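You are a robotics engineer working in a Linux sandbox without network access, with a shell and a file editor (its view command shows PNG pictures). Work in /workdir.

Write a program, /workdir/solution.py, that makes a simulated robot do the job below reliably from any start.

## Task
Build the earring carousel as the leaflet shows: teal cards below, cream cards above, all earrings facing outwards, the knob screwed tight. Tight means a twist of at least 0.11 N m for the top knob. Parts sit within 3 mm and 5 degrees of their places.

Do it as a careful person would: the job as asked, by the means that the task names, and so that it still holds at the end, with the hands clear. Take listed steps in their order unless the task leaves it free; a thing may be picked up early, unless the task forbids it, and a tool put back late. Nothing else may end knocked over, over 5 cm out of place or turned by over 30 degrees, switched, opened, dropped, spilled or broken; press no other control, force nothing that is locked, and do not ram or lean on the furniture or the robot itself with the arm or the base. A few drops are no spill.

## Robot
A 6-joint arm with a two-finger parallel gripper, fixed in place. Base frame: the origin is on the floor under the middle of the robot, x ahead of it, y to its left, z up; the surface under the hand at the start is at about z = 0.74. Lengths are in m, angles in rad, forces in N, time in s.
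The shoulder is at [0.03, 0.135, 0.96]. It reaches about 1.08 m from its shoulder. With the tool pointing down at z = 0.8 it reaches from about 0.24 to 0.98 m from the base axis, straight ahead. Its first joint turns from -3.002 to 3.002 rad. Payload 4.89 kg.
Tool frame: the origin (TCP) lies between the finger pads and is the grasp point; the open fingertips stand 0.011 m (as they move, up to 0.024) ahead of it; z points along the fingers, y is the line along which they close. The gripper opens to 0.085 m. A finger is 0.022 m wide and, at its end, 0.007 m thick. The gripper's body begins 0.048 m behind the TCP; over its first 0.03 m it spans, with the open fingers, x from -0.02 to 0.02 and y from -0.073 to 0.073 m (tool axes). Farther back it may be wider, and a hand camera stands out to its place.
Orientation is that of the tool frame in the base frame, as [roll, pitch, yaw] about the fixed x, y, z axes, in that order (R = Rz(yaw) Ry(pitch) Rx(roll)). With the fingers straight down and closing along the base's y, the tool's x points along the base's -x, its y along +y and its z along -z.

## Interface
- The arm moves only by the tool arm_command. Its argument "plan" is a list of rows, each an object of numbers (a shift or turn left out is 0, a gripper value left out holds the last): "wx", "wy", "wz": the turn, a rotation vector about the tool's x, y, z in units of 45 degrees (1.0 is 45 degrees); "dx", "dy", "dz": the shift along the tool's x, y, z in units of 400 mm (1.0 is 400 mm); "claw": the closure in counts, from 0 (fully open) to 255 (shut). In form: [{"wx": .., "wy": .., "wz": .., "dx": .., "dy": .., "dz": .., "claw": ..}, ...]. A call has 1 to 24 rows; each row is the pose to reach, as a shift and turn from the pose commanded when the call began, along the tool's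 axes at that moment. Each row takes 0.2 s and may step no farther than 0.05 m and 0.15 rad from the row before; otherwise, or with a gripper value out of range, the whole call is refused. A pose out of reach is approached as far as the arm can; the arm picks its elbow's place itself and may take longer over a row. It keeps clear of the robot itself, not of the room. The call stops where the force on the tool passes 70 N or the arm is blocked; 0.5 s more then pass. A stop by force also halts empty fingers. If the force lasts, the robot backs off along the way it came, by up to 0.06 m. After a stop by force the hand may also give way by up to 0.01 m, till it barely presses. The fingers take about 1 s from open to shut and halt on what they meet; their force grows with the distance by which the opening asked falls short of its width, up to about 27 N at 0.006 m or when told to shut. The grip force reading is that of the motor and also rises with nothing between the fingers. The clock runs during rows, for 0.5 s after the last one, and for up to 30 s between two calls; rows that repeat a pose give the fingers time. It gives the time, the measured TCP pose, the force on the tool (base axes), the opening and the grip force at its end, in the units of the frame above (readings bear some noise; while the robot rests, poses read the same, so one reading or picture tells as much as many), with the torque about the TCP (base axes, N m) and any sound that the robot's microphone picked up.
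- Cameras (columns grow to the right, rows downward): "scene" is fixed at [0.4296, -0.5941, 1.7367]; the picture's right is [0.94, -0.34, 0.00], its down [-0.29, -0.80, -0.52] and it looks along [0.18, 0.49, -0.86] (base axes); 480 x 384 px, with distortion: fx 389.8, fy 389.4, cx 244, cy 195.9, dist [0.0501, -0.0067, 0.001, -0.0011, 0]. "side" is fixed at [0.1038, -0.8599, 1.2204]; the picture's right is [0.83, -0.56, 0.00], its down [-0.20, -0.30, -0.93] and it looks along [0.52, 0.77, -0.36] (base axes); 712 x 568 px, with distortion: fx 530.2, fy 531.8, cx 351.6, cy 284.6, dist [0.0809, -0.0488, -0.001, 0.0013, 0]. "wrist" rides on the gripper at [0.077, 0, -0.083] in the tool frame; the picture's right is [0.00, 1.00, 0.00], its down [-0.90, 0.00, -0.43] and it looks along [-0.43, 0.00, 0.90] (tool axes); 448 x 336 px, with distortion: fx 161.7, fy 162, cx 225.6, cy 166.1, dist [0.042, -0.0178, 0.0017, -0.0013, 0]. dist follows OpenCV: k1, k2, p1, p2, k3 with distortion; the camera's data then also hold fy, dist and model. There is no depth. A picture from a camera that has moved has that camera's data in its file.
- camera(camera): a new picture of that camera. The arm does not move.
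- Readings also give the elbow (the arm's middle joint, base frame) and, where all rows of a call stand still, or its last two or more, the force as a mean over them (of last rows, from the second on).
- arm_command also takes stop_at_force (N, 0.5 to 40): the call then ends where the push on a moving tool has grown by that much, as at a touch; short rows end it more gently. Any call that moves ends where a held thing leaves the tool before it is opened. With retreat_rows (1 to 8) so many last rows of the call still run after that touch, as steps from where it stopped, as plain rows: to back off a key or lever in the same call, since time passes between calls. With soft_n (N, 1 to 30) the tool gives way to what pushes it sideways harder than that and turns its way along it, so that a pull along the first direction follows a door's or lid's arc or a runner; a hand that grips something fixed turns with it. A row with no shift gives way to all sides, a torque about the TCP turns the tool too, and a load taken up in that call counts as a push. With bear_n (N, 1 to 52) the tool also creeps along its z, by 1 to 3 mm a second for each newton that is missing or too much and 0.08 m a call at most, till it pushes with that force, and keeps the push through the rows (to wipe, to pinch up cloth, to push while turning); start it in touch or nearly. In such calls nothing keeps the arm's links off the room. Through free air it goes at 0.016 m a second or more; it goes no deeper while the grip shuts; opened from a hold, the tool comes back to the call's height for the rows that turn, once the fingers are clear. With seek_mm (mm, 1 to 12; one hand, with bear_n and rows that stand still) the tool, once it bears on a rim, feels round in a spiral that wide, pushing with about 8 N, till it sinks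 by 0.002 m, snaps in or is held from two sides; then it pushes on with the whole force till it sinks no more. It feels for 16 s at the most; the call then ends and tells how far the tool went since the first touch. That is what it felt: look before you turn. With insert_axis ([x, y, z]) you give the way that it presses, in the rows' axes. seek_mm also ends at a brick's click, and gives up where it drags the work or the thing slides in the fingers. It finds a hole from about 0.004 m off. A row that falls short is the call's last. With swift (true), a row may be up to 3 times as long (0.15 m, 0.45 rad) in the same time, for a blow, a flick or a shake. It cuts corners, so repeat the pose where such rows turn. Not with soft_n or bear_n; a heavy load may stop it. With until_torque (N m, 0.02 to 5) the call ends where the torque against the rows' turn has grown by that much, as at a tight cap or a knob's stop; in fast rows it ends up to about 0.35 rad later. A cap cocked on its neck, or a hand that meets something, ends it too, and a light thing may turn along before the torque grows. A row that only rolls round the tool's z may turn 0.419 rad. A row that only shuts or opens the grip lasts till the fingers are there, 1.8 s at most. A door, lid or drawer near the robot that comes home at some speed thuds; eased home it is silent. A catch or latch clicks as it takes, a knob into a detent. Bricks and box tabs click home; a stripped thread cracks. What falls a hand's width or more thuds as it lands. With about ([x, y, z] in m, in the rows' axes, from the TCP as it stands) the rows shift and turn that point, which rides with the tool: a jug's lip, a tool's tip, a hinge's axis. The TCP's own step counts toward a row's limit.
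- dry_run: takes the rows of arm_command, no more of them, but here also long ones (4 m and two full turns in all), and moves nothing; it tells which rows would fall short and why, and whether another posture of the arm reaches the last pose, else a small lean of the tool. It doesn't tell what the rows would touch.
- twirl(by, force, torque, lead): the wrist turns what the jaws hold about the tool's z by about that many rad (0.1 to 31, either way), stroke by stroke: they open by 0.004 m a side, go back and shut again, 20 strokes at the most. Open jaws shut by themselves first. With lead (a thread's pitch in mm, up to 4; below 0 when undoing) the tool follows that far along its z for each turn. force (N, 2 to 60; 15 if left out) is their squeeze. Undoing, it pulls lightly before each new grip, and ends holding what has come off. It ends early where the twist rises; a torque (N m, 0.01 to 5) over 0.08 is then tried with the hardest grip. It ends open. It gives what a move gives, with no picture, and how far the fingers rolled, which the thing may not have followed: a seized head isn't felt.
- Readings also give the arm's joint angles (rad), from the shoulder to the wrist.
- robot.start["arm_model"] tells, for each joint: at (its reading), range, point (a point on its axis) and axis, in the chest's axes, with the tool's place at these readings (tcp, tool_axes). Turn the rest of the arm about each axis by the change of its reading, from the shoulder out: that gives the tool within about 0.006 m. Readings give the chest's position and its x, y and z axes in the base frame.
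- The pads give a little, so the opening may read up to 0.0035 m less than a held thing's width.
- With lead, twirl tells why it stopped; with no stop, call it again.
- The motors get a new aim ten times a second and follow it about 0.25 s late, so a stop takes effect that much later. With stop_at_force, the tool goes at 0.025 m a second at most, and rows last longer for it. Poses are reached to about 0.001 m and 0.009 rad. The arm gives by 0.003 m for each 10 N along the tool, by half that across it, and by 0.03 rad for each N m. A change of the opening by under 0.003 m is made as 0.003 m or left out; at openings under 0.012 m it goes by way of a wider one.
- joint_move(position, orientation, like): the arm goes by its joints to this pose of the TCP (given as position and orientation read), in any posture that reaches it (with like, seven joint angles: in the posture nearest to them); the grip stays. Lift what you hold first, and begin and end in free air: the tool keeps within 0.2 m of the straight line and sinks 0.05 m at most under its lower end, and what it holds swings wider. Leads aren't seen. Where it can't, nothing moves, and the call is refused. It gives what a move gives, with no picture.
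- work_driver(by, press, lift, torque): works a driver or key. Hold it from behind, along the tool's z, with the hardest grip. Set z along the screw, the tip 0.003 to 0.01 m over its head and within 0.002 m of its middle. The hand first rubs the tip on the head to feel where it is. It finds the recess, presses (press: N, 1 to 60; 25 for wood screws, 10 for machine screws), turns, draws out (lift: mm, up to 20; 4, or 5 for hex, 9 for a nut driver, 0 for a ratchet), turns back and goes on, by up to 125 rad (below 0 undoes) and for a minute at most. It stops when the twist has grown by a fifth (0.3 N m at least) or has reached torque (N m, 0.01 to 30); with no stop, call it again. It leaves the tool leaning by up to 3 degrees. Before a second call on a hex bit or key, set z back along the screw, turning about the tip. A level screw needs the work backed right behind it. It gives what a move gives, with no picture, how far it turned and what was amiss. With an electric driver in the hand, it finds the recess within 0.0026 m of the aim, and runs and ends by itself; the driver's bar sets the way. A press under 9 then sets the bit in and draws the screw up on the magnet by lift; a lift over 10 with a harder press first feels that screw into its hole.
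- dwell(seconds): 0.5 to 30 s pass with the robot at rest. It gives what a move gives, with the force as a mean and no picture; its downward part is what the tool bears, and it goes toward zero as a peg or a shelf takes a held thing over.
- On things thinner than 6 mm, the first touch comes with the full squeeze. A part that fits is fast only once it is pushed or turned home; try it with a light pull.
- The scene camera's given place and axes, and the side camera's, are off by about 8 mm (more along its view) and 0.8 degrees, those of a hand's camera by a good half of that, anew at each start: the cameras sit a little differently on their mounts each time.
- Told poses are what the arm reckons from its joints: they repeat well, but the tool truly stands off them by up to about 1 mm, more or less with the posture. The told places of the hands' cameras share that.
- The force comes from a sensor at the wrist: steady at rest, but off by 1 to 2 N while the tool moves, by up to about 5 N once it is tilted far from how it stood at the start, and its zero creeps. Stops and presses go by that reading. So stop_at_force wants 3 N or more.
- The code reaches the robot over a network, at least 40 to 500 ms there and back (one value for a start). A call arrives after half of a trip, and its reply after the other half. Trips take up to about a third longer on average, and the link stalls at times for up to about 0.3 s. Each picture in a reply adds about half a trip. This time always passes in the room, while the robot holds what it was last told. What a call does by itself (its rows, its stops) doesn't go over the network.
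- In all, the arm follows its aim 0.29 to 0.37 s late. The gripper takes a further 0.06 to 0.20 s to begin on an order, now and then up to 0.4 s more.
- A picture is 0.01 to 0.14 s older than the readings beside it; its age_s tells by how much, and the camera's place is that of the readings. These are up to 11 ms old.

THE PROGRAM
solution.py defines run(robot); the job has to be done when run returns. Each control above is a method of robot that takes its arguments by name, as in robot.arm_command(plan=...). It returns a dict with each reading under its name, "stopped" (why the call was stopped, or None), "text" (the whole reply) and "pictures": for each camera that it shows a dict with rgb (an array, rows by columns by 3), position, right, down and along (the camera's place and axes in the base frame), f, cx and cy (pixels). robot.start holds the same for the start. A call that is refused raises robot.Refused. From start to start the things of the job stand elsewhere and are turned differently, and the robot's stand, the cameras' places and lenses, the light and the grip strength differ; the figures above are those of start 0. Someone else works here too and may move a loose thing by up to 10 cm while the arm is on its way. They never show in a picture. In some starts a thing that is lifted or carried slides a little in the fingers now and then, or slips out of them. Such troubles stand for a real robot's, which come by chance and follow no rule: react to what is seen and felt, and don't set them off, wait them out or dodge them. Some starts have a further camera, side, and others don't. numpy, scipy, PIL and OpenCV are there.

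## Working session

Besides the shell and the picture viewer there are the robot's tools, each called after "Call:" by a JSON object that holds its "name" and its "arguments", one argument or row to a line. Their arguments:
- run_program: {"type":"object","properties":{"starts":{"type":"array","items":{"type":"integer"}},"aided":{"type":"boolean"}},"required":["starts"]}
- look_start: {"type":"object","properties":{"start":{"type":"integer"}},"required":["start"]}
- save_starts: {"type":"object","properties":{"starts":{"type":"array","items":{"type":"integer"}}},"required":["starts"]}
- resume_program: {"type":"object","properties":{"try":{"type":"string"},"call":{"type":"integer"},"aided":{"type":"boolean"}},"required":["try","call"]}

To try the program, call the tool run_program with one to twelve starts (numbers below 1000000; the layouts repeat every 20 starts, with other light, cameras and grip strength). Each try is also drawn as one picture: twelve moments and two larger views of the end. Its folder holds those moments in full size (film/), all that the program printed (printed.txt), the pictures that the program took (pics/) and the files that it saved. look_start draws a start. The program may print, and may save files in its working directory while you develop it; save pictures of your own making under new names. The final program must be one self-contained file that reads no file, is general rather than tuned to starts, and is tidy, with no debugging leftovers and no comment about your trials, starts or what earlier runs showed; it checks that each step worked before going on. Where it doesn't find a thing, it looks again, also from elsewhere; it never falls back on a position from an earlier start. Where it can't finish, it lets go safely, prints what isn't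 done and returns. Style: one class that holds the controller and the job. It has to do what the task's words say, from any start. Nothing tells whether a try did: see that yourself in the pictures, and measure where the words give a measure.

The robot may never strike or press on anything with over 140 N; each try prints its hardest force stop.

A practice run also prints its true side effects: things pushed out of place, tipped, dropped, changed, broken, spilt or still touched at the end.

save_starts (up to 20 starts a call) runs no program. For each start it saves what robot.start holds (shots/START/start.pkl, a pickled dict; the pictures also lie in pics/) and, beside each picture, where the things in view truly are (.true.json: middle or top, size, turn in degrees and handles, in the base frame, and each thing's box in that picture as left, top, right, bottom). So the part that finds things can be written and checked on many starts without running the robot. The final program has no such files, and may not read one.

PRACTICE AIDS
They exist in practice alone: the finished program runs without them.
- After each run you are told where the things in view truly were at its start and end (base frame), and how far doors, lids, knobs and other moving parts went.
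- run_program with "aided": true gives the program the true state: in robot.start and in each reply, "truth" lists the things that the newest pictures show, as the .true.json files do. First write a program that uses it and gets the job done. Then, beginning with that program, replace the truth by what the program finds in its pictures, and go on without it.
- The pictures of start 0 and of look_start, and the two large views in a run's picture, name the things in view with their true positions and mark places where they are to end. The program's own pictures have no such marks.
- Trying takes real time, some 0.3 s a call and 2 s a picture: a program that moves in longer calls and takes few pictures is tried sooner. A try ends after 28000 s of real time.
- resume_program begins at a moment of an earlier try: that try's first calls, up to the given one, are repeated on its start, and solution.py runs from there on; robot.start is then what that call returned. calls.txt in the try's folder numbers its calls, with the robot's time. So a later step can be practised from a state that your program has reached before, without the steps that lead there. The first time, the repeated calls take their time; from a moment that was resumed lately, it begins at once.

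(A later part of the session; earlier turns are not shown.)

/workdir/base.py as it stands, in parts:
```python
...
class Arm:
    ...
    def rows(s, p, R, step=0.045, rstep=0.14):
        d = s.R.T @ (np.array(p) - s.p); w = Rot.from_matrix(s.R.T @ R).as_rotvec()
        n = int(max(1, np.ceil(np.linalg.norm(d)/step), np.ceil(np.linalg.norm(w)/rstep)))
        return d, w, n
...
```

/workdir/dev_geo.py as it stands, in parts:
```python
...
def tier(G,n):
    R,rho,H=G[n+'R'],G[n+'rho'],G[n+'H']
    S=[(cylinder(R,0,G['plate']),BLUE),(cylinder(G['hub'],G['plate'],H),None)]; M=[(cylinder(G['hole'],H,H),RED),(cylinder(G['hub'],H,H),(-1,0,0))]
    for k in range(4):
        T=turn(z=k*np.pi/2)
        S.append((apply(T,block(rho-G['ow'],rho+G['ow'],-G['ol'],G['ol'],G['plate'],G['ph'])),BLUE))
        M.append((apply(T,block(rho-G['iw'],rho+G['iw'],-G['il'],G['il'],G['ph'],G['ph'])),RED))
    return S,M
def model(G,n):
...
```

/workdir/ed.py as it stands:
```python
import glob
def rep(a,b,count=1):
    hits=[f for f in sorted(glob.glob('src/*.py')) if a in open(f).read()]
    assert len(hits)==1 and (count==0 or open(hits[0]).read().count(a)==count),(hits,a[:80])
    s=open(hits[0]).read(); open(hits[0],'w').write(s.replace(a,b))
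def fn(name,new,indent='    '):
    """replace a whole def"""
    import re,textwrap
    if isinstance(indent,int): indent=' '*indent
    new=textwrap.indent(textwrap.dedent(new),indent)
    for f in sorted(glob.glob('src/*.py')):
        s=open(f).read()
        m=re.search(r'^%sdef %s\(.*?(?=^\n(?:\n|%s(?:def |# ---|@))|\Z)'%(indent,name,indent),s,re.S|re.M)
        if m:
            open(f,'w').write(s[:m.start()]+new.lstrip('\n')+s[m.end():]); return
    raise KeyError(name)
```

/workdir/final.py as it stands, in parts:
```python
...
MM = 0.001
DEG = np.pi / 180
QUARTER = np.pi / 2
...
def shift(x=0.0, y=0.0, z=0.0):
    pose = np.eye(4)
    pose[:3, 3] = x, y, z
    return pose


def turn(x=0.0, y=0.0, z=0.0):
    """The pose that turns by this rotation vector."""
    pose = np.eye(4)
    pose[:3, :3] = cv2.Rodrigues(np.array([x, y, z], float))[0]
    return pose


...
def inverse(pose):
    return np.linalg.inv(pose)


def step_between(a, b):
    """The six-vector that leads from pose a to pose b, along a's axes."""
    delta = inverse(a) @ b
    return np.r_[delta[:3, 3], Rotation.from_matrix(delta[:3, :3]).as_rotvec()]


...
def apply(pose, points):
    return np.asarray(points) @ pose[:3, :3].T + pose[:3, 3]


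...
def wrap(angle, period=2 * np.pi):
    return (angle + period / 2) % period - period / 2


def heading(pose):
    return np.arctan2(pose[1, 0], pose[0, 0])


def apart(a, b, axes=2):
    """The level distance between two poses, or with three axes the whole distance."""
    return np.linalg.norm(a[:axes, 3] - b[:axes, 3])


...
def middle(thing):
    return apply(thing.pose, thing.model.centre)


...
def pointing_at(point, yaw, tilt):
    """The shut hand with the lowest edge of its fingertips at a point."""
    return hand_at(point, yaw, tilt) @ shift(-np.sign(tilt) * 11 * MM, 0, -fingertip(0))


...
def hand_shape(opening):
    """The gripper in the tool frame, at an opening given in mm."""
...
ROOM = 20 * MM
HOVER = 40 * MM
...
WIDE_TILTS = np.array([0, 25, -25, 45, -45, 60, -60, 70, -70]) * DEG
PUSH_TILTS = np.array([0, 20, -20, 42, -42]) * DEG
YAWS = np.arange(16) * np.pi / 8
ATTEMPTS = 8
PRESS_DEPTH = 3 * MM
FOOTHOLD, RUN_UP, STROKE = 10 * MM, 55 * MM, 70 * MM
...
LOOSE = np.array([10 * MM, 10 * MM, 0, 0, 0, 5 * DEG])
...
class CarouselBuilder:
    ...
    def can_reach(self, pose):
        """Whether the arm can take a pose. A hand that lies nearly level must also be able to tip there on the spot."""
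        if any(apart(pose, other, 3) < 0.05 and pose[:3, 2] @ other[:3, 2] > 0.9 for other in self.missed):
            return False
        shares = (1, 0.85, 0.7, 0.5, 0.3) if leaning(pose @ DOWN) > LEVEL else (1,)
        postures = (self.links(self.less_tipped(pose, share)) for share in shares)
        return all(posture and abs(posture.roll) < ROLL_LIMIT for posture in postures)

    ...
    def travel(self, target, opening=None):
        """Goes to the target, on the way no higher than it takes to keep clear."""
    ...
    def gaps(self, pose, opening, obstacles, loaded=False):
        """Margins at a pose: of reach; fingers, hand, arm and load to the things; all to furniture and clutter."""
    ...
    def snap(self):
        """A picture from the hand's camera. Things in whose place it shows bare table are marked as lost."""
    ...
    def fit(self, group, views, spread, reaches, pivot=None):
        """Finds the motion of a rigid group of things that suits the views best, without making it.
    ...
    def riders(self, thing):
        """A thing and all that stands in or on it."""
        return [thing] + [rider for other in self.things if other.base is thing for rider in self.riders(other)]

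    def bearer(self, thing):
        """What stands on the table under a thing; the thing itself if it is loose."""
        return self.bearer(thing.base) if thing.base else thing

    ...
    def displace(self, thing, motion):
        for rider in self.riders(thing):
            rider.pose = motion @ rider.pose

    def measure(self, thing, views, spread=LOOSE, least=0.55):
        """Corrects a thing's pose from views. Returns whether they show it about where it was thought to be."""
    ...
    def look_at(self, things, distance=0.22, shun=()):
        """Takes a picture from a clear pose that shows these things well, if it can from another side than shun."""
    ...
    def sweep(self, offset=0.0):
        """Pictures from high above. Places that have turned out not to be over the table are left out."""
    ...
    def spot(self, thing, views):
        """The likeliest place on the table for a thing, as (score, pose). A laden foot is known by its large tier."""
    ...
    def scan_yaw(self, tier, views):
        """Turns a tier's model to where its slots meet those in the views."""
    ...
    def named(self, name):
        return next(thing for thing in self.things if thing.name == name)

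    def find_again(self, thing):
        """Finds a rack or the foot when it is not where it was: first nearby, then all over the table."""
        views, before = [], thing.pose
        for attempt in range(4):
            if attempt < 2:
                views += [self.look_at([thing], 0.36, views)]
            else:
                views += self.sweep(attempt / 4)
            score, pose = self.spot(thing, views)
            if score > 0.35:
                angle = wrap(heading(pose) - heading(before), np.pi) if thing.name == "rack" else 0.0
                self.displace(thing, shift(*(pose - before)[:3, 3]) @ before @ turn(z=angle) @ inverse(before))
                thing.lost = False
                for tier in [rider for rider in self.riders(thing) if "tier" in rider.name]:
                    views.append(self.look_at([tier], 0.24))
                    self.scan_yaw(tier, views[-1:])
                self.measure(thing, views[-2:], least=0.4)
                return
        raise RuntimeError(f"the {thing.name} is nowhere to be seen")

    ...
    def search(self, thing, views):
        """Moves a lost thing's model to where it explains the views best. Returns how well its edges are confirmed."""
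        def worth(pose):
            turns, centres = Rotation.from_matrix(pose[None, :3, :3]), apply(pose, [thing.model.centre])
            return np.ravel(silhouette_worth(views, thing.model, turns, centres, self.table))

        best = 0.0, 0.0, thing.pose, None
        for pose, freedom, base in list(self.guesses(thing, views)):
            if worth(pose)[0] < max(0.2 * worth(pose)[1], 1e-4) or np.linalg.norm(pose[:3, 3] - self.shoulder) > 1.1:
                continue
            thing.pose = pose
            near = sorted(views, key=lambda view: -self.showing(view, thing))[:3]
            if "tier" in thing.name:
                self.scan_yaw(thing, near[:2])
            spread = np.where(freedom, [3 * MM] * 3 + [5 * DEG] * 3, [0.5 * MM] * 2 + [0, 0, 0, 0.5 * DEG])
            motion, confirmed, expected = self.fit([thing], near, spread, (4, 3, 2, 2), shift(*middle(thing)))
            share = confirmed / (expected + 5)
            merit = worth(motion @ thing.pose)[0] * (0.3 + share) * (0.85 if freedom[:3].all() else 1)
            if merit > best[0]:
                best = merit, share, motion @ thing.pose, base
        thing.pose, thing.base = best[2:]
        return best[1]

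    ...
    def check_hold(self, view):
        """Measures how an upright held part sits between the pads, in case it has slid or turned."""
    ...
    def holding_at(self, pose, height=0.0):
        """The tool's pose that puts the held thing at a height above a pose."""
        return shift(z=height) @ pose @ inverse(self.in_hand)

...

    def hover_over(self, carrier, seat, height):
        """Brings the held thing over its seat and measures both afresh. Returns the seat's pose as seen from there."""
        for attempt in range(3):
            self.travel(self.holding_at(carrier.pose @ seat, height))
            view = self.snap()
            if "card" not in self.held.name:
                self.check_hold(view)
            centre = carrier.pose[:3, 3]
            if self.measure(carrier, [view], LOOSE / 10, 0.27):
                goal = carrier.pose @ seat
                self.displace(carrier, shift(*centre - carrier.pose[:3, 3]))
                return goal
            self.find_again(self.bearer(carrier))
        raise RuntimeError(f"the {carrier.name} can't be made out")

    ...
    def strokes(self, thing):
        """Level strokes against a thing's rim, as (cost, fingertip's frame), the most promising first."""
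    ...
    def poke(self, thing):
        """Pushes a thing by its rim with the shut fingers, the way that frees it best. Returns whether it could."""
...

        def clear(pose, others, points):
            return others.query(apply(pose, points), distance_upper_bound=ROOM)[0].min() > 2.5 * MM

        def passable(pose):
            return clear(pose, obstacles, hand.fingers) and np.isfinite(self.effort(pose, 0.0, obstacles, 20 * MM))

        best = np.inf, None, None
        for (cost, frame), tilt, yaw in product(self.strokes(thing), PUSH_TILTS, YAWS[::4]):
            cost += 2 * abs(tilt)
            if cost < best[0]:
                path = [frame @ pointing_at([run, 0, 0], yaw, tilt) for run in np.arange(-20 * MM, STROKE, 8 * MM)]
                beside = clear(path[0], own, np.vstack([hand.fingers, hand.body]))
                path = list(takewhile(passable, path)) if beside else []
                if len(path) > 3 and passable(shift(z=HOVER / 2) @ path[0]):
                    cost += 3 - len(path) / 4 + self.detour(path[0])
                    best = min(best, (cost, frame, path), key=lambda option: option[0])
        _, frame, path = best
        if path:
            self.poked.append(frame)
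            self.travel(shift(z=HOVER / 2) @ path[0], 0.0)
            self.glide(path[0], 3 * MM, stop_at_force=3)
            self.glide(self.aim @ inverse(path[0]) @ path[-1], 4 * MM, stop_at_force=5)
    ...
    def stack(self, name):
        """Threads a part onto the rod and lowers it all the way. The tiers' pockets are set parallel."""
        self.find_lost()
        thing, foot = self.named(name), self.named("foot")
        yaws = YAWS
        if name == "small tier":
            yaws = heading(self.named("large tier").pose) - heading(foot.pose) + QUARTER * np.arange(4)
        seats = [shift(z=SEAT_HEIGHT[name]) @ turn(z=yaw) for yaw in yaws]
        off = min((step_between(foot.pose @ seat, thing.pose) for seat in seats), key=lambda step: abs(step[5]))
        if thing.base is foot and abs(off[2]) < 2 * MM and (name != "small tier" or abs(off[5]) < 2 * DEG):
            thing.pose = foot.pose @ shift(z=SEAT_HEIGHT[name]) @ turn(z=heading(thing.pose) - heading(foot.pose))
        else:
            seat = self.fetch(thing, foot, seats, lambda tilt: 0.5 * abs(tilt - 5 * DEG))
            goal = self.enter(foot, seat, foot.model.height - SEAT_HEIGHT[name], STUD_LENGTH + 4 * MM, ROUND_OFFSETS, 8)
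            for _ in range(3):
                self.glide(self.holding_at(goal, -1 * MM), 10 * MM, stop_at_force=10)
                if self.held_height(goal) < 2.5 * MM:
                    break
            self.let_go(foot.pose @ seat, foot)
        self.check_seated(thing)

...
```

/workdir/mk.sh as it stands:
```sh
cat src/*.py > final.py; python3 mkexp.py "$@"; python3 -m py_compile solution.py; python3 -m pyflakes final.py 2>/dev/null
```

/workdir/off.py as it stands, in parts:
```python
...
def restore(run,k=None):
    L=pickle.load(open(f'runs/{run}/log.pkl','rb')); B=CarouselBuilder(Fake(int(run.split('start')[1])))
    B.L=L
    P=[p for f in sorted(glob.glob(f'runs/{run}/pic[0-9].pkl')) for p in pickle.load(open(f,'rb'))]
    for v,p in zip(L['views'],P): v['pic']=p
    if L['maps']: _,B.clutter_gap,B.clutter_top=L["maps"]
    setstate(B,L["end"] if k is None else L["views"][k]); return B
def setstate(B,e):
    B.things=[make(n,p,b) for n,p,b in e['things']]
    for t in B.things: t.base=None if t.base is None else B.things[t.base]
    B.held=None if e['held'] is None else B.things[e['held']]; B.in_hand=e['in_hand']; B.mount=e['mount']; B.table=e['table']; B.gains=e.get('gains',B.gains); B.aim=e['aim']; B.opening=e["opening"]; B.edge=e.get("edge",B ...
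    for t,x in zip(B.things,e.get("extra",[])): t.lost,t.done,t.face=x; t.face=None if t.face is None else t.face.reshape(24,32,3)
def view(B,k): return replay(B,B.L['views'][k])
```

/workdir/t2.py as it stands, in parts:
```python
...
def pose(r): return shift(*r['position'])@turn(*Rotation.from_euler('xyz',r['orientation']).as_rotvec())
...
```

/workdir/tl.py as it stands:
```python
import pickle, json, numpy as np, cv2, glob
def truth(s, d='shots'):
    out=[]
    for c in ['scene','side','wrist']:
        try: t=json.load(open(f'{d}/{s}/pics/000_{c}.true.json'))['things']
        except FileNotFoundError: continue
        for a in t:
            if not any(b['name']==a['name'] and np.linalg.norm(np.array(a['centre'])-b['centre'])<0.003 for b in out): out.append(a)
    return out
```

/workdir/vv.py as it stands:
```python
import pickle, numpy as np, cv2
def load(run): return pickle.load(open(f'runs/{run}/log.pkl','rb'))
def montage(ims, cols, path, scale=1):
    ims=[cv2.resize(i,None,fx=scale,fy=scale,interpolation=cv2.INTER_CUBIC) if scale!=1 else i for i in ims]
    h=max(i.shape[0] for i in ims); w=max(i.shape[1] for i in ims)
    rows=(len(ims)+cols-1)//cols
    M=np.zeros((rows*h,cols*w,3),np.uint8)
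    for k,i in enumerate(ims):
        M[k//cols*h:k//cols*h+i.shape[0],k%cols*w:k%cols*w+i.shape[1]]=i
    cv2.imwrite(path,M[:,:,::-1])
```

View /workdir/v/a.png

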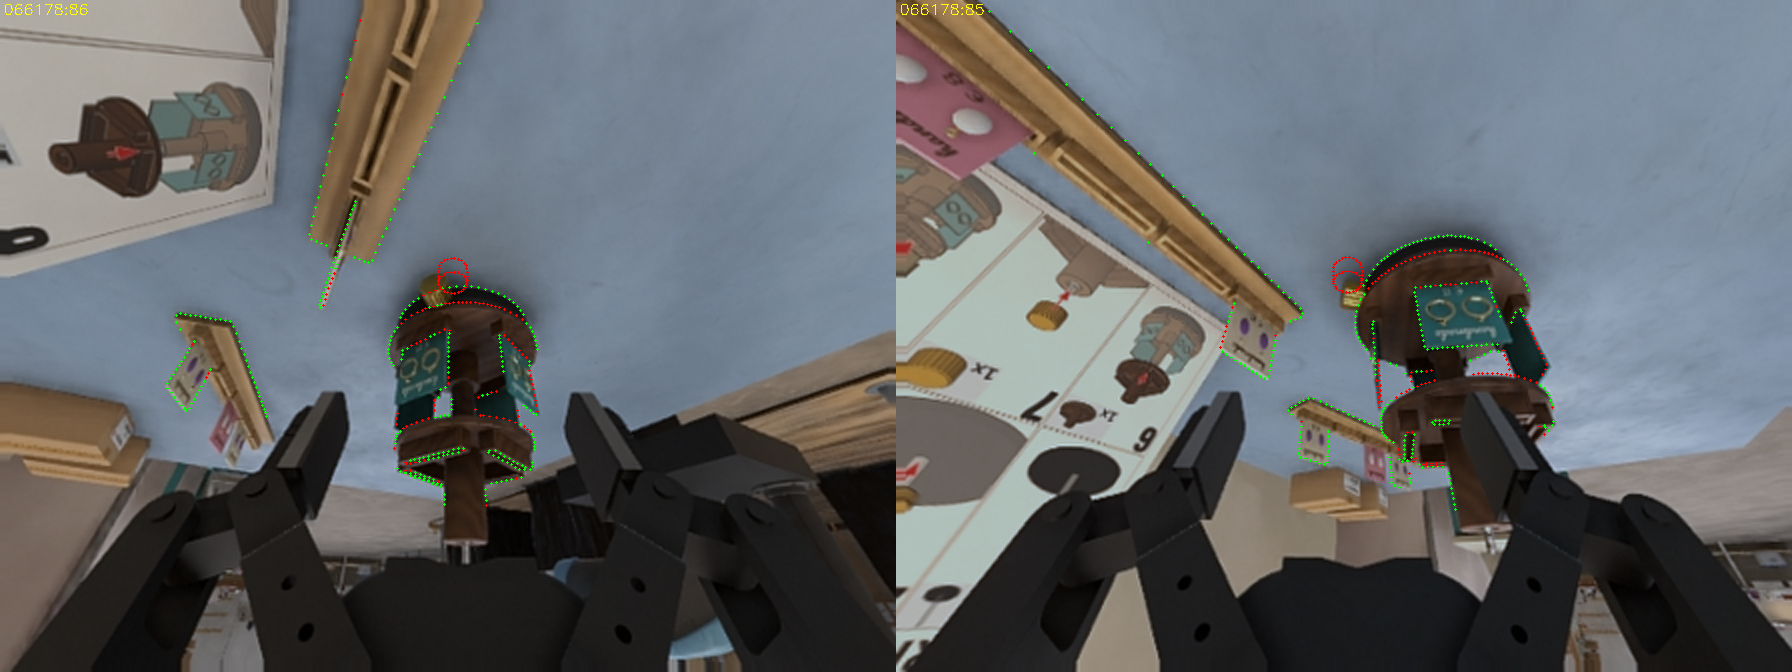

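```bash
cd /workdir; cat > t59.py <<'E'
from off import *
import collections
B=restore('066_start178'); B.last_view=None
thing=B.named('knob'); print(middle(thing),B.named('foot').pose[:3,3])
obstacles, own, hand = B.obstacles(thing), cKDTree(apply(thing.pose, thing.model.skin)), hand_shape(0)
def dist(pose, others, points): return others.query(apply(pose, points), distance_upper_bound=ROOM)[0].min()
S=B.strokes(thing); print(len(S)); C=collections.Counter(); rows=[]
for (cost, frame), tilt, yaw in product(S, np.array([0,10,-10,20,-20,30,-30,42,-42])*DEG, YAWS[::2]):
    path = [frame @ pointing_at([run, 0, 0], yaw, tilt) for run in np.arange(-20 * MM, STROKE, 8 * MM)]
    if dist(path[0],own,np.vstack([hand.fingers,hand.body]))<2.5*MM: C['own']+=1; continue
    n=0; why='ok'
    for p in [shift(z=HOVER/2)@path[0]]+path:
        if dist(p,obstacles,hand.fingers)<2.5*MM: why='fingers'; break
        if not B.can_reach(p): why='reach'; break
        g=B.gaps(p,0.0,obstacles); g[-1]+=20*MM
        if g.min()<4*MM: why='gap%d'%g.argmin(); break
        n+=1
    C[why,min(n,5)]+=1
    if n>4: rows.append((round(cost,1),round(heading(frame)/DEG),round(tilt/DEG),round(yaw/DEG),n,why))
print(sorted(C.items(),key=str)); print(len(rows),sorted(rows)[:25])
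E
time python3 t59.py; grep -n "STEP 7" -A 2000 runs/066_start181/log.txt | grep -v "STOP \[3\]\|search\|measure large" | cut -c1-180 | head -60
```

```text
[ 0.67 -0.24  0.75] [ 0.61 -0.19  0.74]
224
[('own', 1228), (('fingers', 0), 6424), (('fingers', 1), 219), (('fingers', 2), 62), (('fingers', 3), 164), (('fingers', 4), 51), (('gap1', 0), 2), (('gap1', 1), 20), (('gap1', 2), 29), (('gap1', 3), 1), (('gap2', 0), 4504), (('gap2', 1), 349), (('gap2', 2), 54), (('gap2', 3), 36), (('gap2', 4), 5), (('gap3', 0), 1050), (('gap3', 1), 5), (('gap6', 0), 662), (('gap6', 2), 2), (('reach', 0), 1261)]
0 []
231:[436 1000s] STEP 7 the spacer
232-[436 1000s] PICK spacer tilt -40 gyaw 0.0 roll 0.0 span 0.64 gaps [20. 20. 20. 20. 20. 20. 20.]
233-[439 1006s]   measure spacer v [72] True 24/24 move [ 0.5  0.   0.   0.   0.  -0. ] err [0.2 0.5 0.7] yaw 0.0 tilt 0
234-[442 1009s]   measure spacer v [72, 73] True 72/72 move [-0.3  0.2  0.   0.   0.  -0. ] err [-0.1  0.7  0.7] yaw 0.0 tilt 0
235-[447 1017s]   hold CHANGED 36 spacer v 74 3/65 move [-0.1  0.3 11.   0.   0.1 -0.2] err [1.  0.8 0.7] yaw 0.0 tilt 0
236-[447 1017s]   picked w 0.0227 err [1.  0.8 0.7] yaw 0.0 tilt 0
237-[447 1017s]   ENTER roll -0.5 gaps [20.  14.8 16.  20.  20.  20.  20. ] held err [1.  0.8 0.7] yaw 0.0 tilt 0
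238-[450 1023s]   hold kept 2 spacer v 75 0/24 move [-0.1 -0.1  3.1  0.   0.   0. ] err [0.  0.3 0.1] yaw 0.0 tilt 0
239-[450 1023s]   measure foot v [75] False 0/0 move [0. 0. 0. 0. 0. 0.] err [-0.1 -0.1 -0.3] yaw 0.0 tilt 0
240-[452 1023s]    SLIDE spacer world [ 0.1  0.  -0.7] tilt 0.0 -> 65.0 at [0.402, -0.302, 0.961] after 14.0 w 0.0227
241-[453 1029s]   spot foot 0.38 err [-4.5 -7.5 -0.3] yaw 0.0 tilt 0
242-[456 1035s]   measure foot v [76, 77] False 66/217 move [ 0.7 -1.   0.   0.   0.   8.4] err [-4.5 -7.5 -0.3] yaw 0.0 tilt 0
243-[458 1035s]    SLIDE spacer world [ 0.6  0.3 -0.4] tilt 65.0 -> 0.0 at [0.454, -0.215, 0.995] after 26.4 w 0.0227
244-[459 1042s]   hold kept 3 spacer v 78 1/24 move [-0.3 -0.2  2.9  0.   0.2  0. ] err [0.  0.5 0.5] yaw 0.0 tilt 0
245-[459 1042s]   measure foot v [78] False 5/16 move [ 4.1 -0.   0.   0.   0.  -0. ] err [-4.5 -7.5 -0.3] yaw 0.0 tilt 0
246-[461 1042s]    SLIDE spacer world [-0.3  0.1  0.1] tilt 0.0 -> 65.0 at [0.397, -0.309, 0.961] after 32.5 w 0.0227
247-[462 1048s]   spot foot 0.0 err [-4.5 -7.5 -0.3] yaw 0.0 tilt 0
248-[466 1058s]   spot foot 0.05 err [-34.4 -54.3  -0.3] yaw 0.0 tilt 0
249-[468 1058s]    SLIDE spacer world [-0.8 -0.  -0.3] tilt 65.0 -> 40.0 at [0.448, -0.146, 1.123] after 50.1 w 0.0227
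250-[494 1111s]   spot foot 0.4 err [ 0.5 -0.6 -0.3] yaw 0.0 tilt 0
251-[496 1111s]    SLIDE spacer world [-0.3  0.3  0.2] tilt 40.0 -> 64.0 at [0.379, -0.205, 0.946] after 106.9 w 0.0224
252-[497 1122s]   measure foot v [89, 90] False 67/236 move [-5.1 -1.   0.   0.   0.  -0.1] err [ 0.5 -0.6 -0.3] yaw 0.0 tilt 0
253-[499 1122s]    SLIDE spacer world [ 0.9 -0.6 -0.1] tilt 64.0 -> 1.0 at [0.459, -0.208, 0.995] after 112.4 w 0.0224
254-[500 1128s]   hold kept 9 spacer v 91 3/24 move [-0.2 -0.2  1.4 -0.   0.1  0. ] err [ 0.8  0.7 -0.1] yaw 0.0 tilt 1
255-[500 1128s]   measure foot v [91] True 10/12 move [0.3 0.  0.  0.  0.  0. ] err [ 0.7 -0.6 -0.3] yaw 0.0 tilt 0
256-[503 1137s]   entered [0.3 0. ] h 116.6 F [1.6, -0.5, -0.3]
257-[504 1143s]   let go at 0.1 F [0.9, -0.1, 2.6]
258-[509 1151s]   measure foot v [92] False 81/144 move [-0.4  0.4  0.   0.   0.   4. ] err [ 0.5 -0.6 -0.3] yaw 0.0 tilt 0
259-[509 1151s]   seated spacer 16/16 move [-0.  -0.2 -0.6  0.   0.   0. ] err [ 0.5  0.4 -0.3] yaw 0.0 tilt 0
260-[509 1151s] STEP 8 the check of the teal cards
261-[512 1158s]   measure foot v [93] False 46/173 move [ 3.2  1.9  0.   0.   0.  -0.8] err [ 0.5 -0.6 -0.3] yaw 0.0 tilt 0
262-[515 1163s]   measure foot v [94] False 66/162 move [-0.1  1.2  0.   0.   0.   9.6] err [ 0.5 -0.6 -0.3] yaw 0.0 tilt 0
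263-[518 1167s]   measure foot v [95] False 68/123 move [-0.3 -0.3  0.   0.   0.  -3.7] err [ 0.5 -0.6 -0.3] yaw 0.0 tilt 0
264-[518 1167s] PRINT Setback at the check of the teal cards: the teal card is not seen in its place.
265-[523 1173s]   LOST ['teal card'] v 96
269-[529 1186s]   LOCATED teal card at [ 401.4 -204.6   66.9] lean 5 x_up -0.08 top -180 base None err [3.4 1.4 1.1] yaw -0.7 tilt 2
270-[529 1186s] PICK teal card tilt 40 gyaw -90.0 roll -2.8 span 0.41 gaps [20.  14.2 12.4 20.  20.  20.  20. ]
271-[536 1203s]   picked w 0.002 err [1.3 1.4 0.7] yaw -0.7 tilt 4
272-[536 1203s]   ENTER roll 0.2 gaps [20.  20.  14.2 20.  20.  20.  20. ] held err [1.3 1.4 0.7] yaw -0.7 tilt 4
273-[538 1203s]    SLIDE teal card world [-1.9 -1.2  0.1] tilt 2.0 -> 0.0 at [0.506, -0.155, 0.834] after 8.7 w 0.002
274-[539 1210s]    MOVED large tier [0.458, -0.207, 0.786] 1.0 0 -> [0.458, -0.208, 0.786] -2.0 0 tool [0.4965, -0.1626, 0.8823]
275-[539 1210s]    MOVED earring card [0.519, -0.207, 0.806] 90.0 3 -> [0.515, -0.211, 0.806] 88.0 4 tool [0.4965, -0.1626, 0.8823]
276-[539 1210s]    MOVED earring card [0.458, -0.148, 0.806] -179.0 0 -> [0.46, -0.15, 0.806] 178.0 3 tool [0.4965, -0.1626, 0.8823]
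278-[541 1212s]    MOVED spacer tube [0.458, -0.208, 0.834] -10.0 0 -> [0.457, -0.208, 0.834] -13.0 0 tool [0.4965, -0.1632, 0.8816]
279-[541 1212s]    MOVED earring card [0.457, -0.268, 0.806] 0.0 4 -> [0.455, -0.268, 0.806] -3.0 3 tool [0.4965, -0.1632, 0.8816]
281-[543 1217s]    MOVED earring card [0.515, -0.211, 0.806] 88.0 4 -> [0.515, -0.214, 0.808] 87.0 5 tool [0.4965, -0.1632, 0.8819]
284-[549 1225s]    MOVED earring card [0.515, -0.214, 0.808] 87.0 5 -> [0.514, -0.216, 0.81] 87.0 10 tool [0.4969, -0.1648, 0.8821]
285-[549 1225s]    MOVED earring card [0.46, -0.15, 0.806] 178.0 3 -> [0.457, -0.15, 0.81] 176.0 10 tool [0.4969, -0.1648, 0.8821]
286-[551 1226s]    MOVED earring card [0.514, -0.216, 0.81] 87.0 10 -> [0.515, -0.213, 0.808] 87.0 5 tool [0.4968, -0.163, 0.8821]
287-[551 1226s]    MOVED earring card [0.457, -0.15, 0.81] 176.0 10 -> [0.459, -0.15, 0.807] 177.0 3 tool [0.4968, -0.163, 0.8821]
290-[554 1230s]    MOVED earring card [0.515, -0.213, 0.808] 87.0 5 -> [0.515, -0.211, 0.806] 87.0 3 tool [0.4956, -0.162, 0.8678]
291-[555 1233s]    MOVED earring card [0.515, -0.211, 0.806] 87.0 3 -> [0.515, -0.215, 0.81] 87.0 9 tool [0.4952, -0.1623, 0.8813]
292-[555 1233s]    MOVED earring card [0.459, -0.15, 0.807] 177.0 3 -> [0.456, -0.15, 0.81] 177.0 10 tool [0.4952, -0.1623, 0.8813]
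294-[559 1236s]    MOVED large tier [0.458, -0.208, 0.786] -2.0 0 -> [0.457, -0.208, 0.786] -5.0 0 tool [0.4973, -0.1644, 0.8813]
295-[559 1236s]    MOVED earring card [0.515, -0.215, 0.81] 87.0 9 -> [0.516, -0.217, 0.809] 84.0 8 tool [0.4973, -0.1644, 0.8813]
296-[559 1236s]    MOVED earring card [0.456, -0.15, 0.81] 177.0 10 -> [0.458, -0.151, 0.81] 174.0 10 tool [0.4973, -0.1644, 0.8813]
298-[560 1238s]    MOVED earring card [0.516, -0.217, 0.809] 84.0 8 -> [0.515, -0.212, 0.807] 87.0 3 tool [0.4969, -0.1641, 0.8723]
299-[560 1238s]    MOVED earring card [0.458, -0.151, 0.81] 174.0 10 -> [0.459, -0.15, 0.807] 177.0 3 tool [0.4969, -0.1641, 0.8723]
300-[561 1240s]    MOVED earring card [0.515, -0.212, 0.807] 87.0 3 -> [0.515, -0.214, 0.809] 87.0 7 tool [0.4965, -0.1651, 0.882]
301-[561 1240s]    MOVED earring card [0.459, -0.15, 0.807] 177.0 3 -> [0.457, -0.15, 0.809] 176.0 8 tool [0.4965, -0.1651, 0.882]
real	0m47.255s
user	0m46.505s
sys	0m0.160s
```

```bash
cd /workdir; cat > t60.py <<'E'
from off import *
def scan_new(B,tier,views):
    centre,trials=tier.pose,[]
    def setyaw(a): B.displace(tier,centre@turn(z=a)@inverse(tier.pose))
    for angle in np.arange(-45,45,6)*DEG:
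        setyaw(angle); trials.append((sum(B.fit(B.riders(tier),[v],LOOSE/3,(2,2))[1] for v in views),angle))
    setyaw(max(trials)[1]); return trials
rng=np.random.default_rng(0)
for run,ks in [('066_start181',[77,90,92,93,94,95]),('066_start182',[69,70,71,72,78,79,84]),('065_start162',None),('065_start167',None),('066_start175',None)]:
    B=restore(run); V=B.L['views']
    if ks is None: ks=[k for k,v in enumerate(V) if v['tag']=='look_at' and 3<v['step']<11 and apart(v['tool'],v['things'][0][1])<0.25][::3]
    for k in ks:
        out=[]
        for new_ in 0,1:
            setstate(B,V[k]); T=B.named('large tier'); tr=[a for a in V[k]['truth'] if a['name']=='large tier']
            if not tr: break
            tr=tr[0]; foot=B.named('foot'); B.displace(foot,shift(*np.array(tr['centre'][:2])-T.pose[:2,3])); v=view(B,k)
            B.displace(T,T.pose@turn(z=wrap(tr['yaw']*DEG-heading(T.pose),QUARTER)+np.random.default_rng(k).uniform(-.5,.5))@inverse(T.pose))
            B.scan_yaw(T,[v]) if not new_ else scan_new(B,T,[v])
            e0=wrap(heading(T.pose)-tr['yaw']*DEG,QUARTER)/DEG
            m,a,b=B.fit(B.riders(T) if new_ else [T],[v],LOOSE*[.1,.1,0,0,0,1],(6,3,2,2))
            out.append(f"{e0:5.1f} {wrap(heading(m@T.pose)-tr['yaw']*DEG,QUARTER)/DEG:5.1f} {a}/{b}")
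        print(run[-3:],k,'step',V[k]['step'],'cards',len(B.riders(T))-1,out)
E
time python3 t60.py; grep -h -B0 "measure foot" runs/06[456]*/log.txt | awk '{for(i=1;i<=NF;i++) if($i ~ /^[0-9]+\/[0-9]+$/){split($i,a,"/"); if(a[2]>60) print int(10*a[1]/a[2])}}' | sort -n | uniq -c
```

```text
181 77 step 7 cards 4 ['-34.6 -28.4 36/102', '  1.4  -0.3 136/200']
181 90 step 7 cards 4 ['  1.7   0.1 45/98', '  1.7  -0.7 129/200']
181 92 step 7 cards 4 ['  2.8  -0.3 107/119', ' -3.2  -0.4 185/260']
181 93 step 8 cards 4 ['  0.8   1.2 34/109', '  0.8  -0.1 107/213']
181 94 step 8 cards 4 ['  0.1   0.3 63/109', '  0.1  -0.6 135/231']
181 95 step 8 cards 4 [' -0.6  -0.4 96/102', ' -0.6  -0.1 130/244']
182 69 step 8 cards 4 ['  1.6  -0.3 57/105', '  1.6   0.3 125/234']
182 70 step 8 cards 4 [' -3.8  -0.9 63/100', '  2.2  -0.3 131/235']
182 71 step 8 cards 4 ['  0.9  -0.7 58/101', ' -5.1  -1.4 141/233']
182 72 step 8 cards 4 [' -1.6  -0.3 61/102', ' -1.6  -0.1 126/229']
182 78 step 9 cards 4 [' -1.6  -0.4 91/111', '  4.4   0.2 151/226']
182 79 step 9 cards 4 [' -9.0  -7.0 29/58', '  3.0   0.8 45/88']
182 84 step 9 cards 4 ['-37.7 -37.7 0/0', '-37.7 -37.7 0/0']
162 27 step 4 cards 1 ['-39.7 -39.7 0/0', '-39.7 -39.7 0/0']
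162 35 step 6 cards 3 [' -6.3  -6.2 1/1', ' -6.3  -6.2 1/1']
162 44 step 8 cards 4 [' -0.6   0.5 55/101', ' -0.6   0.3 147/227']
162 47 step 8 cards 4 [' -1.1   0.5 70/99', ' -1.1   0.6 163/228']
167 31 step 4 cards 2 ['  2.1  -0.3 89/125', '  2.1   1.6 112/201']
167 36 step 6 cards 3 ['  2.7   0.3 33/65', '  2.7   0.6 35/67']
167 48 step 8 cards 4 ['  2.6   0.4 30/97', '  2.6   0.7 124/211']
175 30 step 4 cards 2 [' -0.1  -0.1 98/133', ' -0.1   0.2 142/199']
175 34 step 5 cards 2 ['  4.6   0.5 86/177', '  4.6   0.5 86/177']
175 45 step 6 cards 3 ['  1.2   7.6 23/114', '  1.2  -0.1 92/171']
175 57 step 7 cards 4 ['  1.6  -0.9 97/115', '  1.6  -0.7 170/253']
175 60 step 8 cards 4 ['  4.9  -0.7 56/95', ' -1.1  -1.1 140/221']
175 71 step 10 cards 4 [' 36.9  37.2 65/66', ' 42.9  42.9 78/99']
      1 1
      3 2
      9 3
     61 4
    153 5
    223 6
    156 7
     75 8
    145 9
     81 10
real	0m42.881s
user	0m41.771s
sys	0m0.497s
```

```bash
cd /workdir; cat > e.py <<'E'
exec(open('ed.py').read())
fn('scan_yaw','''    def scan_yaw(self, tier, views, least=0.0):
        """Turns a tier's model, with its cards, to where it suits the views best, if that is at least so well."""
        def set_yaw(angle):
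            self.displace(tier, centre @ turn(z=angle) @ inverse(tier.pose))

        centre, group, trials = tier.pose, self.riders(tier), []
        for angle in np.arange(-42, 43, 6) * DEG:
            set_yaw(angle)
            trials.append((sum(self.fit(group, [view], LOOSE / 3, (2, 2))[1] for view in views), angle))
        set_yaw(max(trials)[1])
        motion, confirmed, expected = self.fit(group, views, LOOSE * [0.3, 0.3, 0, 0, 0, 1], (3, 2, 2), tier.pose)
        set_yaw(step_between(centre, motion @ tier.pose)[5] if confirmed >= least * (expected + 20) else 0.0)
''')
fn('find_again','''    def confirm(self, thing):
        """Measures a rack or the foot afresh, with the turn of its top tier. Returns whether it is about in place."""
        tiers = [rider for rider in self.riders(thing) if "tier" in rider.name]
        shown = max(tiers, key=lambda tier: tier.pose[2, 3], default=thing)
        views = []
        for _ in range(2):
            views.append(self.look_at([shown], 0.26, views))
        if tiers:
            self.measure(thing, views, LOOSE * [1, 1, 0, 0, 0, 0], 0.25)
            self.scan_yaw(shown, views, 0.35)
        return self.measure(thing, views, least=0.4)

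    def find_again(self, thing):
        """Finds a rack or the foot when it is not where it was: first nearby, then all over the table."""
        views = []
        for attempt in range(4):
            if attempt < 2:
                views += [self.look_at([thing], 0.36, views)]
            else:
                views += self.sweep(attempt / 4)
            score, pose = self.spot(thing, views)
            if score > 0.35:
                yaw = heading(thing.pose) + (thing.name == "rack") * wrap(heading(pose) - heading(thing.pose), np.pi)
                self.displace(thing, shift(*pose[:3, 3]) @ turn(z=yaw) @ inverse(thing.pose))
                thing.lost = False
                if self.confirm(thing):
                    return
        thing.lost = True
        raise RuntimeError(f"the {thing.name} is nowhere to be seen")
''')
fn('hover_over','''    def hover_over(self, carrier, seat, height):
        """Brings the held thing over its seat and measures both afresh. Returns the seat's pose as seen from there."""
        for found_again in False, True:
            self.travel(self.holding_at(carrier.pose @ seat, height))
            view = self.snap()
            if "card" not in self.held.name:
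                self.check_hold(view)
            centre = carrier.pose[:3, 3]
            if self.measure(carrier, [view], LOOSE / 10, 0.27) or found_again:
                goal = carrier.pose @ seat
                self.displace(carrier, shift(*centre - carrier.pose[:3, 3]))
                return goal
            self.find_again(self.bearer(carrier))
''')
rep("""            if "tier" in thing.name:
                self.measure(thing, views[-1:], LOOSE * [0.03, 0.03, 0, 0, 0, 1])
""","""            if "tier" in thing.name:
                self.measure(thing, views[-1:], LOOSE * [0.03, 0.03, 0, 0, 0, 1])
            elif len(views) > 1 and "tier" in thing.base.name:
                self.scan_yaw(thing.base, views, 0.35)
""")
rep("""        if name == "small tier":
            yaws =""","""        if name == "small tier":
            if not self.confirm(foot):
                self.find_again(foot)
            yaws =""")
rep("""        for (cost, frame), tilt, yaw in product(self.strokes(thing), PUSH_TILTS, YAWS[::4]):
            cost += 2 * abs(tilt)
            if cost < best[0]:
                path = [frame @ pointing_at([run, 0, 0], yaw, tilt) for run in np.arange(-20 * MM, STROKE, 8 * MM)]
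                beside = clear(path[0], own, np.vstack([hand.fingers, hand.body]))
                path = list(takewhile(passable, path)) if beside else []
""","""        for (cost, frame), aside, tilt, yaw in product(self.strokes(thing), PUSH_ASIDES, PUSH_TILTS, YAWS[::4]):
            cost += 2 * abs(tilt) + abs(aside) / (10 * MM)
            if cost < best[0]:
                path = [frame @ pointing_at([run, aside, 0], yaw, tilt) for run in np.arange(-20 * MM, STROKE, 8 * MM)]
                meets = clear(path[0], own, np.vstack([hand.fingers, hand.body])) and not clear(path[3], own, hand.fingers)
                path = list(takewhile(passable, path)) if meets else []
""")
rep("""                meets = clear(path[0], own, np.vstack([hand.fingers, hand.body])) and not clear(path[3], own, hand.fingers)
                path = list(takewhile(passable, path)) if meets else []
""","""                beside = clear(path[0], own, np.vstack([hand.fingers, hand.body]))
                path = list(takewhile(passable, path)) if beside and not clear(path[3], own, hand.fingers) else []
""")
rep("""PUSH_TILTS = np.array([0, 20, -20, 42, -42]) * DEG
""","""PUSH_TILTS = np.array([0, 20, -20, 42, -42]) * DEG
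PUSH_ASIDES = np.array([0, 14, -14]) * MM
""")
E
python3 e.py; cat > t59.py <<'E'
from off import *
B=restore('066_start178'); B.last_view=None
thing=B.named('knob')
class Stop(Exception): pass
def tr(p,o): print('start',p[:3,3]*1e3,p[:3,2],'stroke',heading(B.poked[-1])/DEG); raise Stop
B.travel=tr; t=time.time()
try: print(B.poke(thing))
except Stop: pass
print(time.time()-t)
E
python3 t59.py; sh mk.sh "dict(limit=1500)" 066_start178:85:10 066_start181:72:7 066_start182:80:9;  awk 'length>120' final.py
```

```text
start [ 657.78 -276.48  799.06] [-0.24  0.24 -0.94] stroke 45.0
12.05472183227539
066_start178:85:10 view 85 call 461 skip 10
066_start181:72:7 view 72 call 439 skip 7
066_start182:80:9 view 80 call 407 skip 9
```

```bash
cd /workdir; ls; tail -5 solution.py; wc -l src/*.py final.py
```

```text
__pycache__
an.py
base.py
calls.py
chk.py
dev_dry.py
dev_geo.py
dev_survey.py
dev_wrap.py
e.py
e1.py
e10.py
e11.py
e2.py
e3.py
e4.py
e5.py
e6.py
e7.py
e8.py
e9.py
ed.py
faces.pkl
final.py
geo0.py
h1.py
holdset.pkl
jl.py
land.pkl
land2.pkl
land3.pkl
lay
lg.sh
lr.sh
ls.sh
mc.py
mk.sh
mkexp.py
off.py
p1.py
p_a.txt
p_b.txt
pics
plan.py
pr1.py
runs
savelay.py
shots
show.py
solution.py
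src
src_016
src_050
src_052
src_057
src_065
start0
t1.py
t10.py
t11.py
t12.py
t13.py
t14.py
t15.py
t16.py
t17.py
t18.py
t19.py
t2.py
t20.py
t21.py
t22.py
t23.py
t24.py
t25.py
t26.py
t27.py
t28.py
t29.py
t3.py
t30.py
t31.py
t32.py
t33.py
t34.py
t35.py
t36.py
t37.py
t38.py
t39.py
t4.py
t40.py
t41.py
t42.py
t43.py
t44.py
t45.py
t46.py
t47.py
t48.py
t49.py
t5.py
t50.py
t51.py
t52.py
t53.py
t54.py
t55.py
t56.py
t57.py
t58.py
t59.py
t6.py
t60.py
t7.py
t8.py
t9.py
t_map.py
t_seg.py
tl.py
v
vv.py
x1.txt
x_dry.py
    except BaseException: B.log(traceback.format_exc()); builtins.print(traceback.format_exc()[-300:])
    B.log('real',round(time.time()-t),'cpu',round(time.process_time()),'pics',len(B.views))
    P=[v.pop('pic') for v in B.views]
    for k in range(0,len(P),60): pickle.dump(P[k:k+60],open('pic%d.pkl'%(k//60),'wb'))
    pickle.dump(dict(views=B.views,calls=B.calls,maps=getattr(B,'maps',None),end=B.state()),open('log.pkl','wb'))
   275 src/a_geom.py
   394 src/b_vision.py
   332 src/c_arm.py
   483 src/d_see.py
   569 src/e_job.py
  2053 final.py
  4106 total
```

Call:
{"name": "resume_program", "arguments": {
  "try": "066_start178",
  "call": 461,
  "aided": true
}}

```text
start 178: the program ran to its end; ended at 3728 s after 778 calls; force stops 0; side effects: none; picture: runs/067_start178/film.png
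truly, at the start (base frame, m): carousel foot middle [0.608, -0.186, 0.842], turned -78.0 degrees; bearing ring middle [0.64, 0.306, 0.745], turned -124.0 degrees; spacer tube middle [0.591, -0.072, 0.767], turned -1.0 degrees; large tier middle [0.543, 0.064, 0.76], turned 109.0 degrees; earring card middle [0.773, 0.221, 0.782], turned -76.0 degrees; earring card middle [0.823, 0.023, 0.782], turned -76.0 degrees; earring card middle [0.753, -0.336, 0.782], turned -89.0 degrees; earring card middle [0.754, -0.404, 0.782], turned -89.0 degrees; small tier middle [0.573, -0.485, 0.775], turned -114.0 degrees; earring card middle [0.79, 0.155, 0.782], turned -76.0 degrees; earring card middle [0.84, -0.043, 0.782], turned -76.0 degrees; earring card middle [0.751, -0.268, 0.782], turned -89.0 degrees; earring card middle [0.758, -0.54, 0.782], turned -89.0 degrees; top knob middle [0.686, -0.365, 0.749], turned -106.0 degrees
truly, at the end (base frame, m): carousel foot middle [0.608, -0.186, 0.842], turned -78.0 degrees; bearing ring middle [0.609, -0.186, 0.761], turned -134.0 degrees; spacer tube middle [0.608, -0.186, 0.834], turned 0.0 degrees; large tier middle [0.608, -0.186, 0.786], turned 66.0 degrees; earring card middle [0.583, -0.242, 0.806], turned -24.0 degrees; earring card middle [0.663, -0.21, 0.806], turned 66.0 degrees; earring card middle [0.631, -0.13, 0.806], turned 156.0 degrees; earring card middle [0.553, -0.161, 0.806], turned -114.0 degrees; small tier middle [0.608, -0.186, 0.896], turned -114.0 degrees; earring card middle [0.79, 0.155, 0.782], turned -76.0 degrees; earring card middle [0.841, -0.043, 0.782], turned -76.0 degrees; earring card middle [0.751, -0.268, 0.782], turned -89.0 degrees; earring card middle [0.758, -0.54, 0.782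], turned -89.0 degrees; top knob middle [0.678, -0.221, 0.753], turned -120.0 degrees; card rack middle [0.756, -0.404, 0.751], turned -89.0 degrees; earring card middle [0.756, -0.472, 0.782], turned -89.0 degrees
Setback at the knob: there is no clear way to take the knob.
Setback at the knob: there is no clear way to take the knob.
Setback at the knob: there is no clear way to take the knob.
Setback at the knob: there is no clear way to take the knob.
Setback at the knob: there is no clear way to take the knob.
Setback at the knob: there is no clear way to take the knob.
Setback at the knob: there is no clear way to take the knob.
Setback at the knob: there is no clear way to take the knob.
Not done: the knob, cream card 1, cream card 2, cream card 3, cream card 4, the check of the cream cards
```

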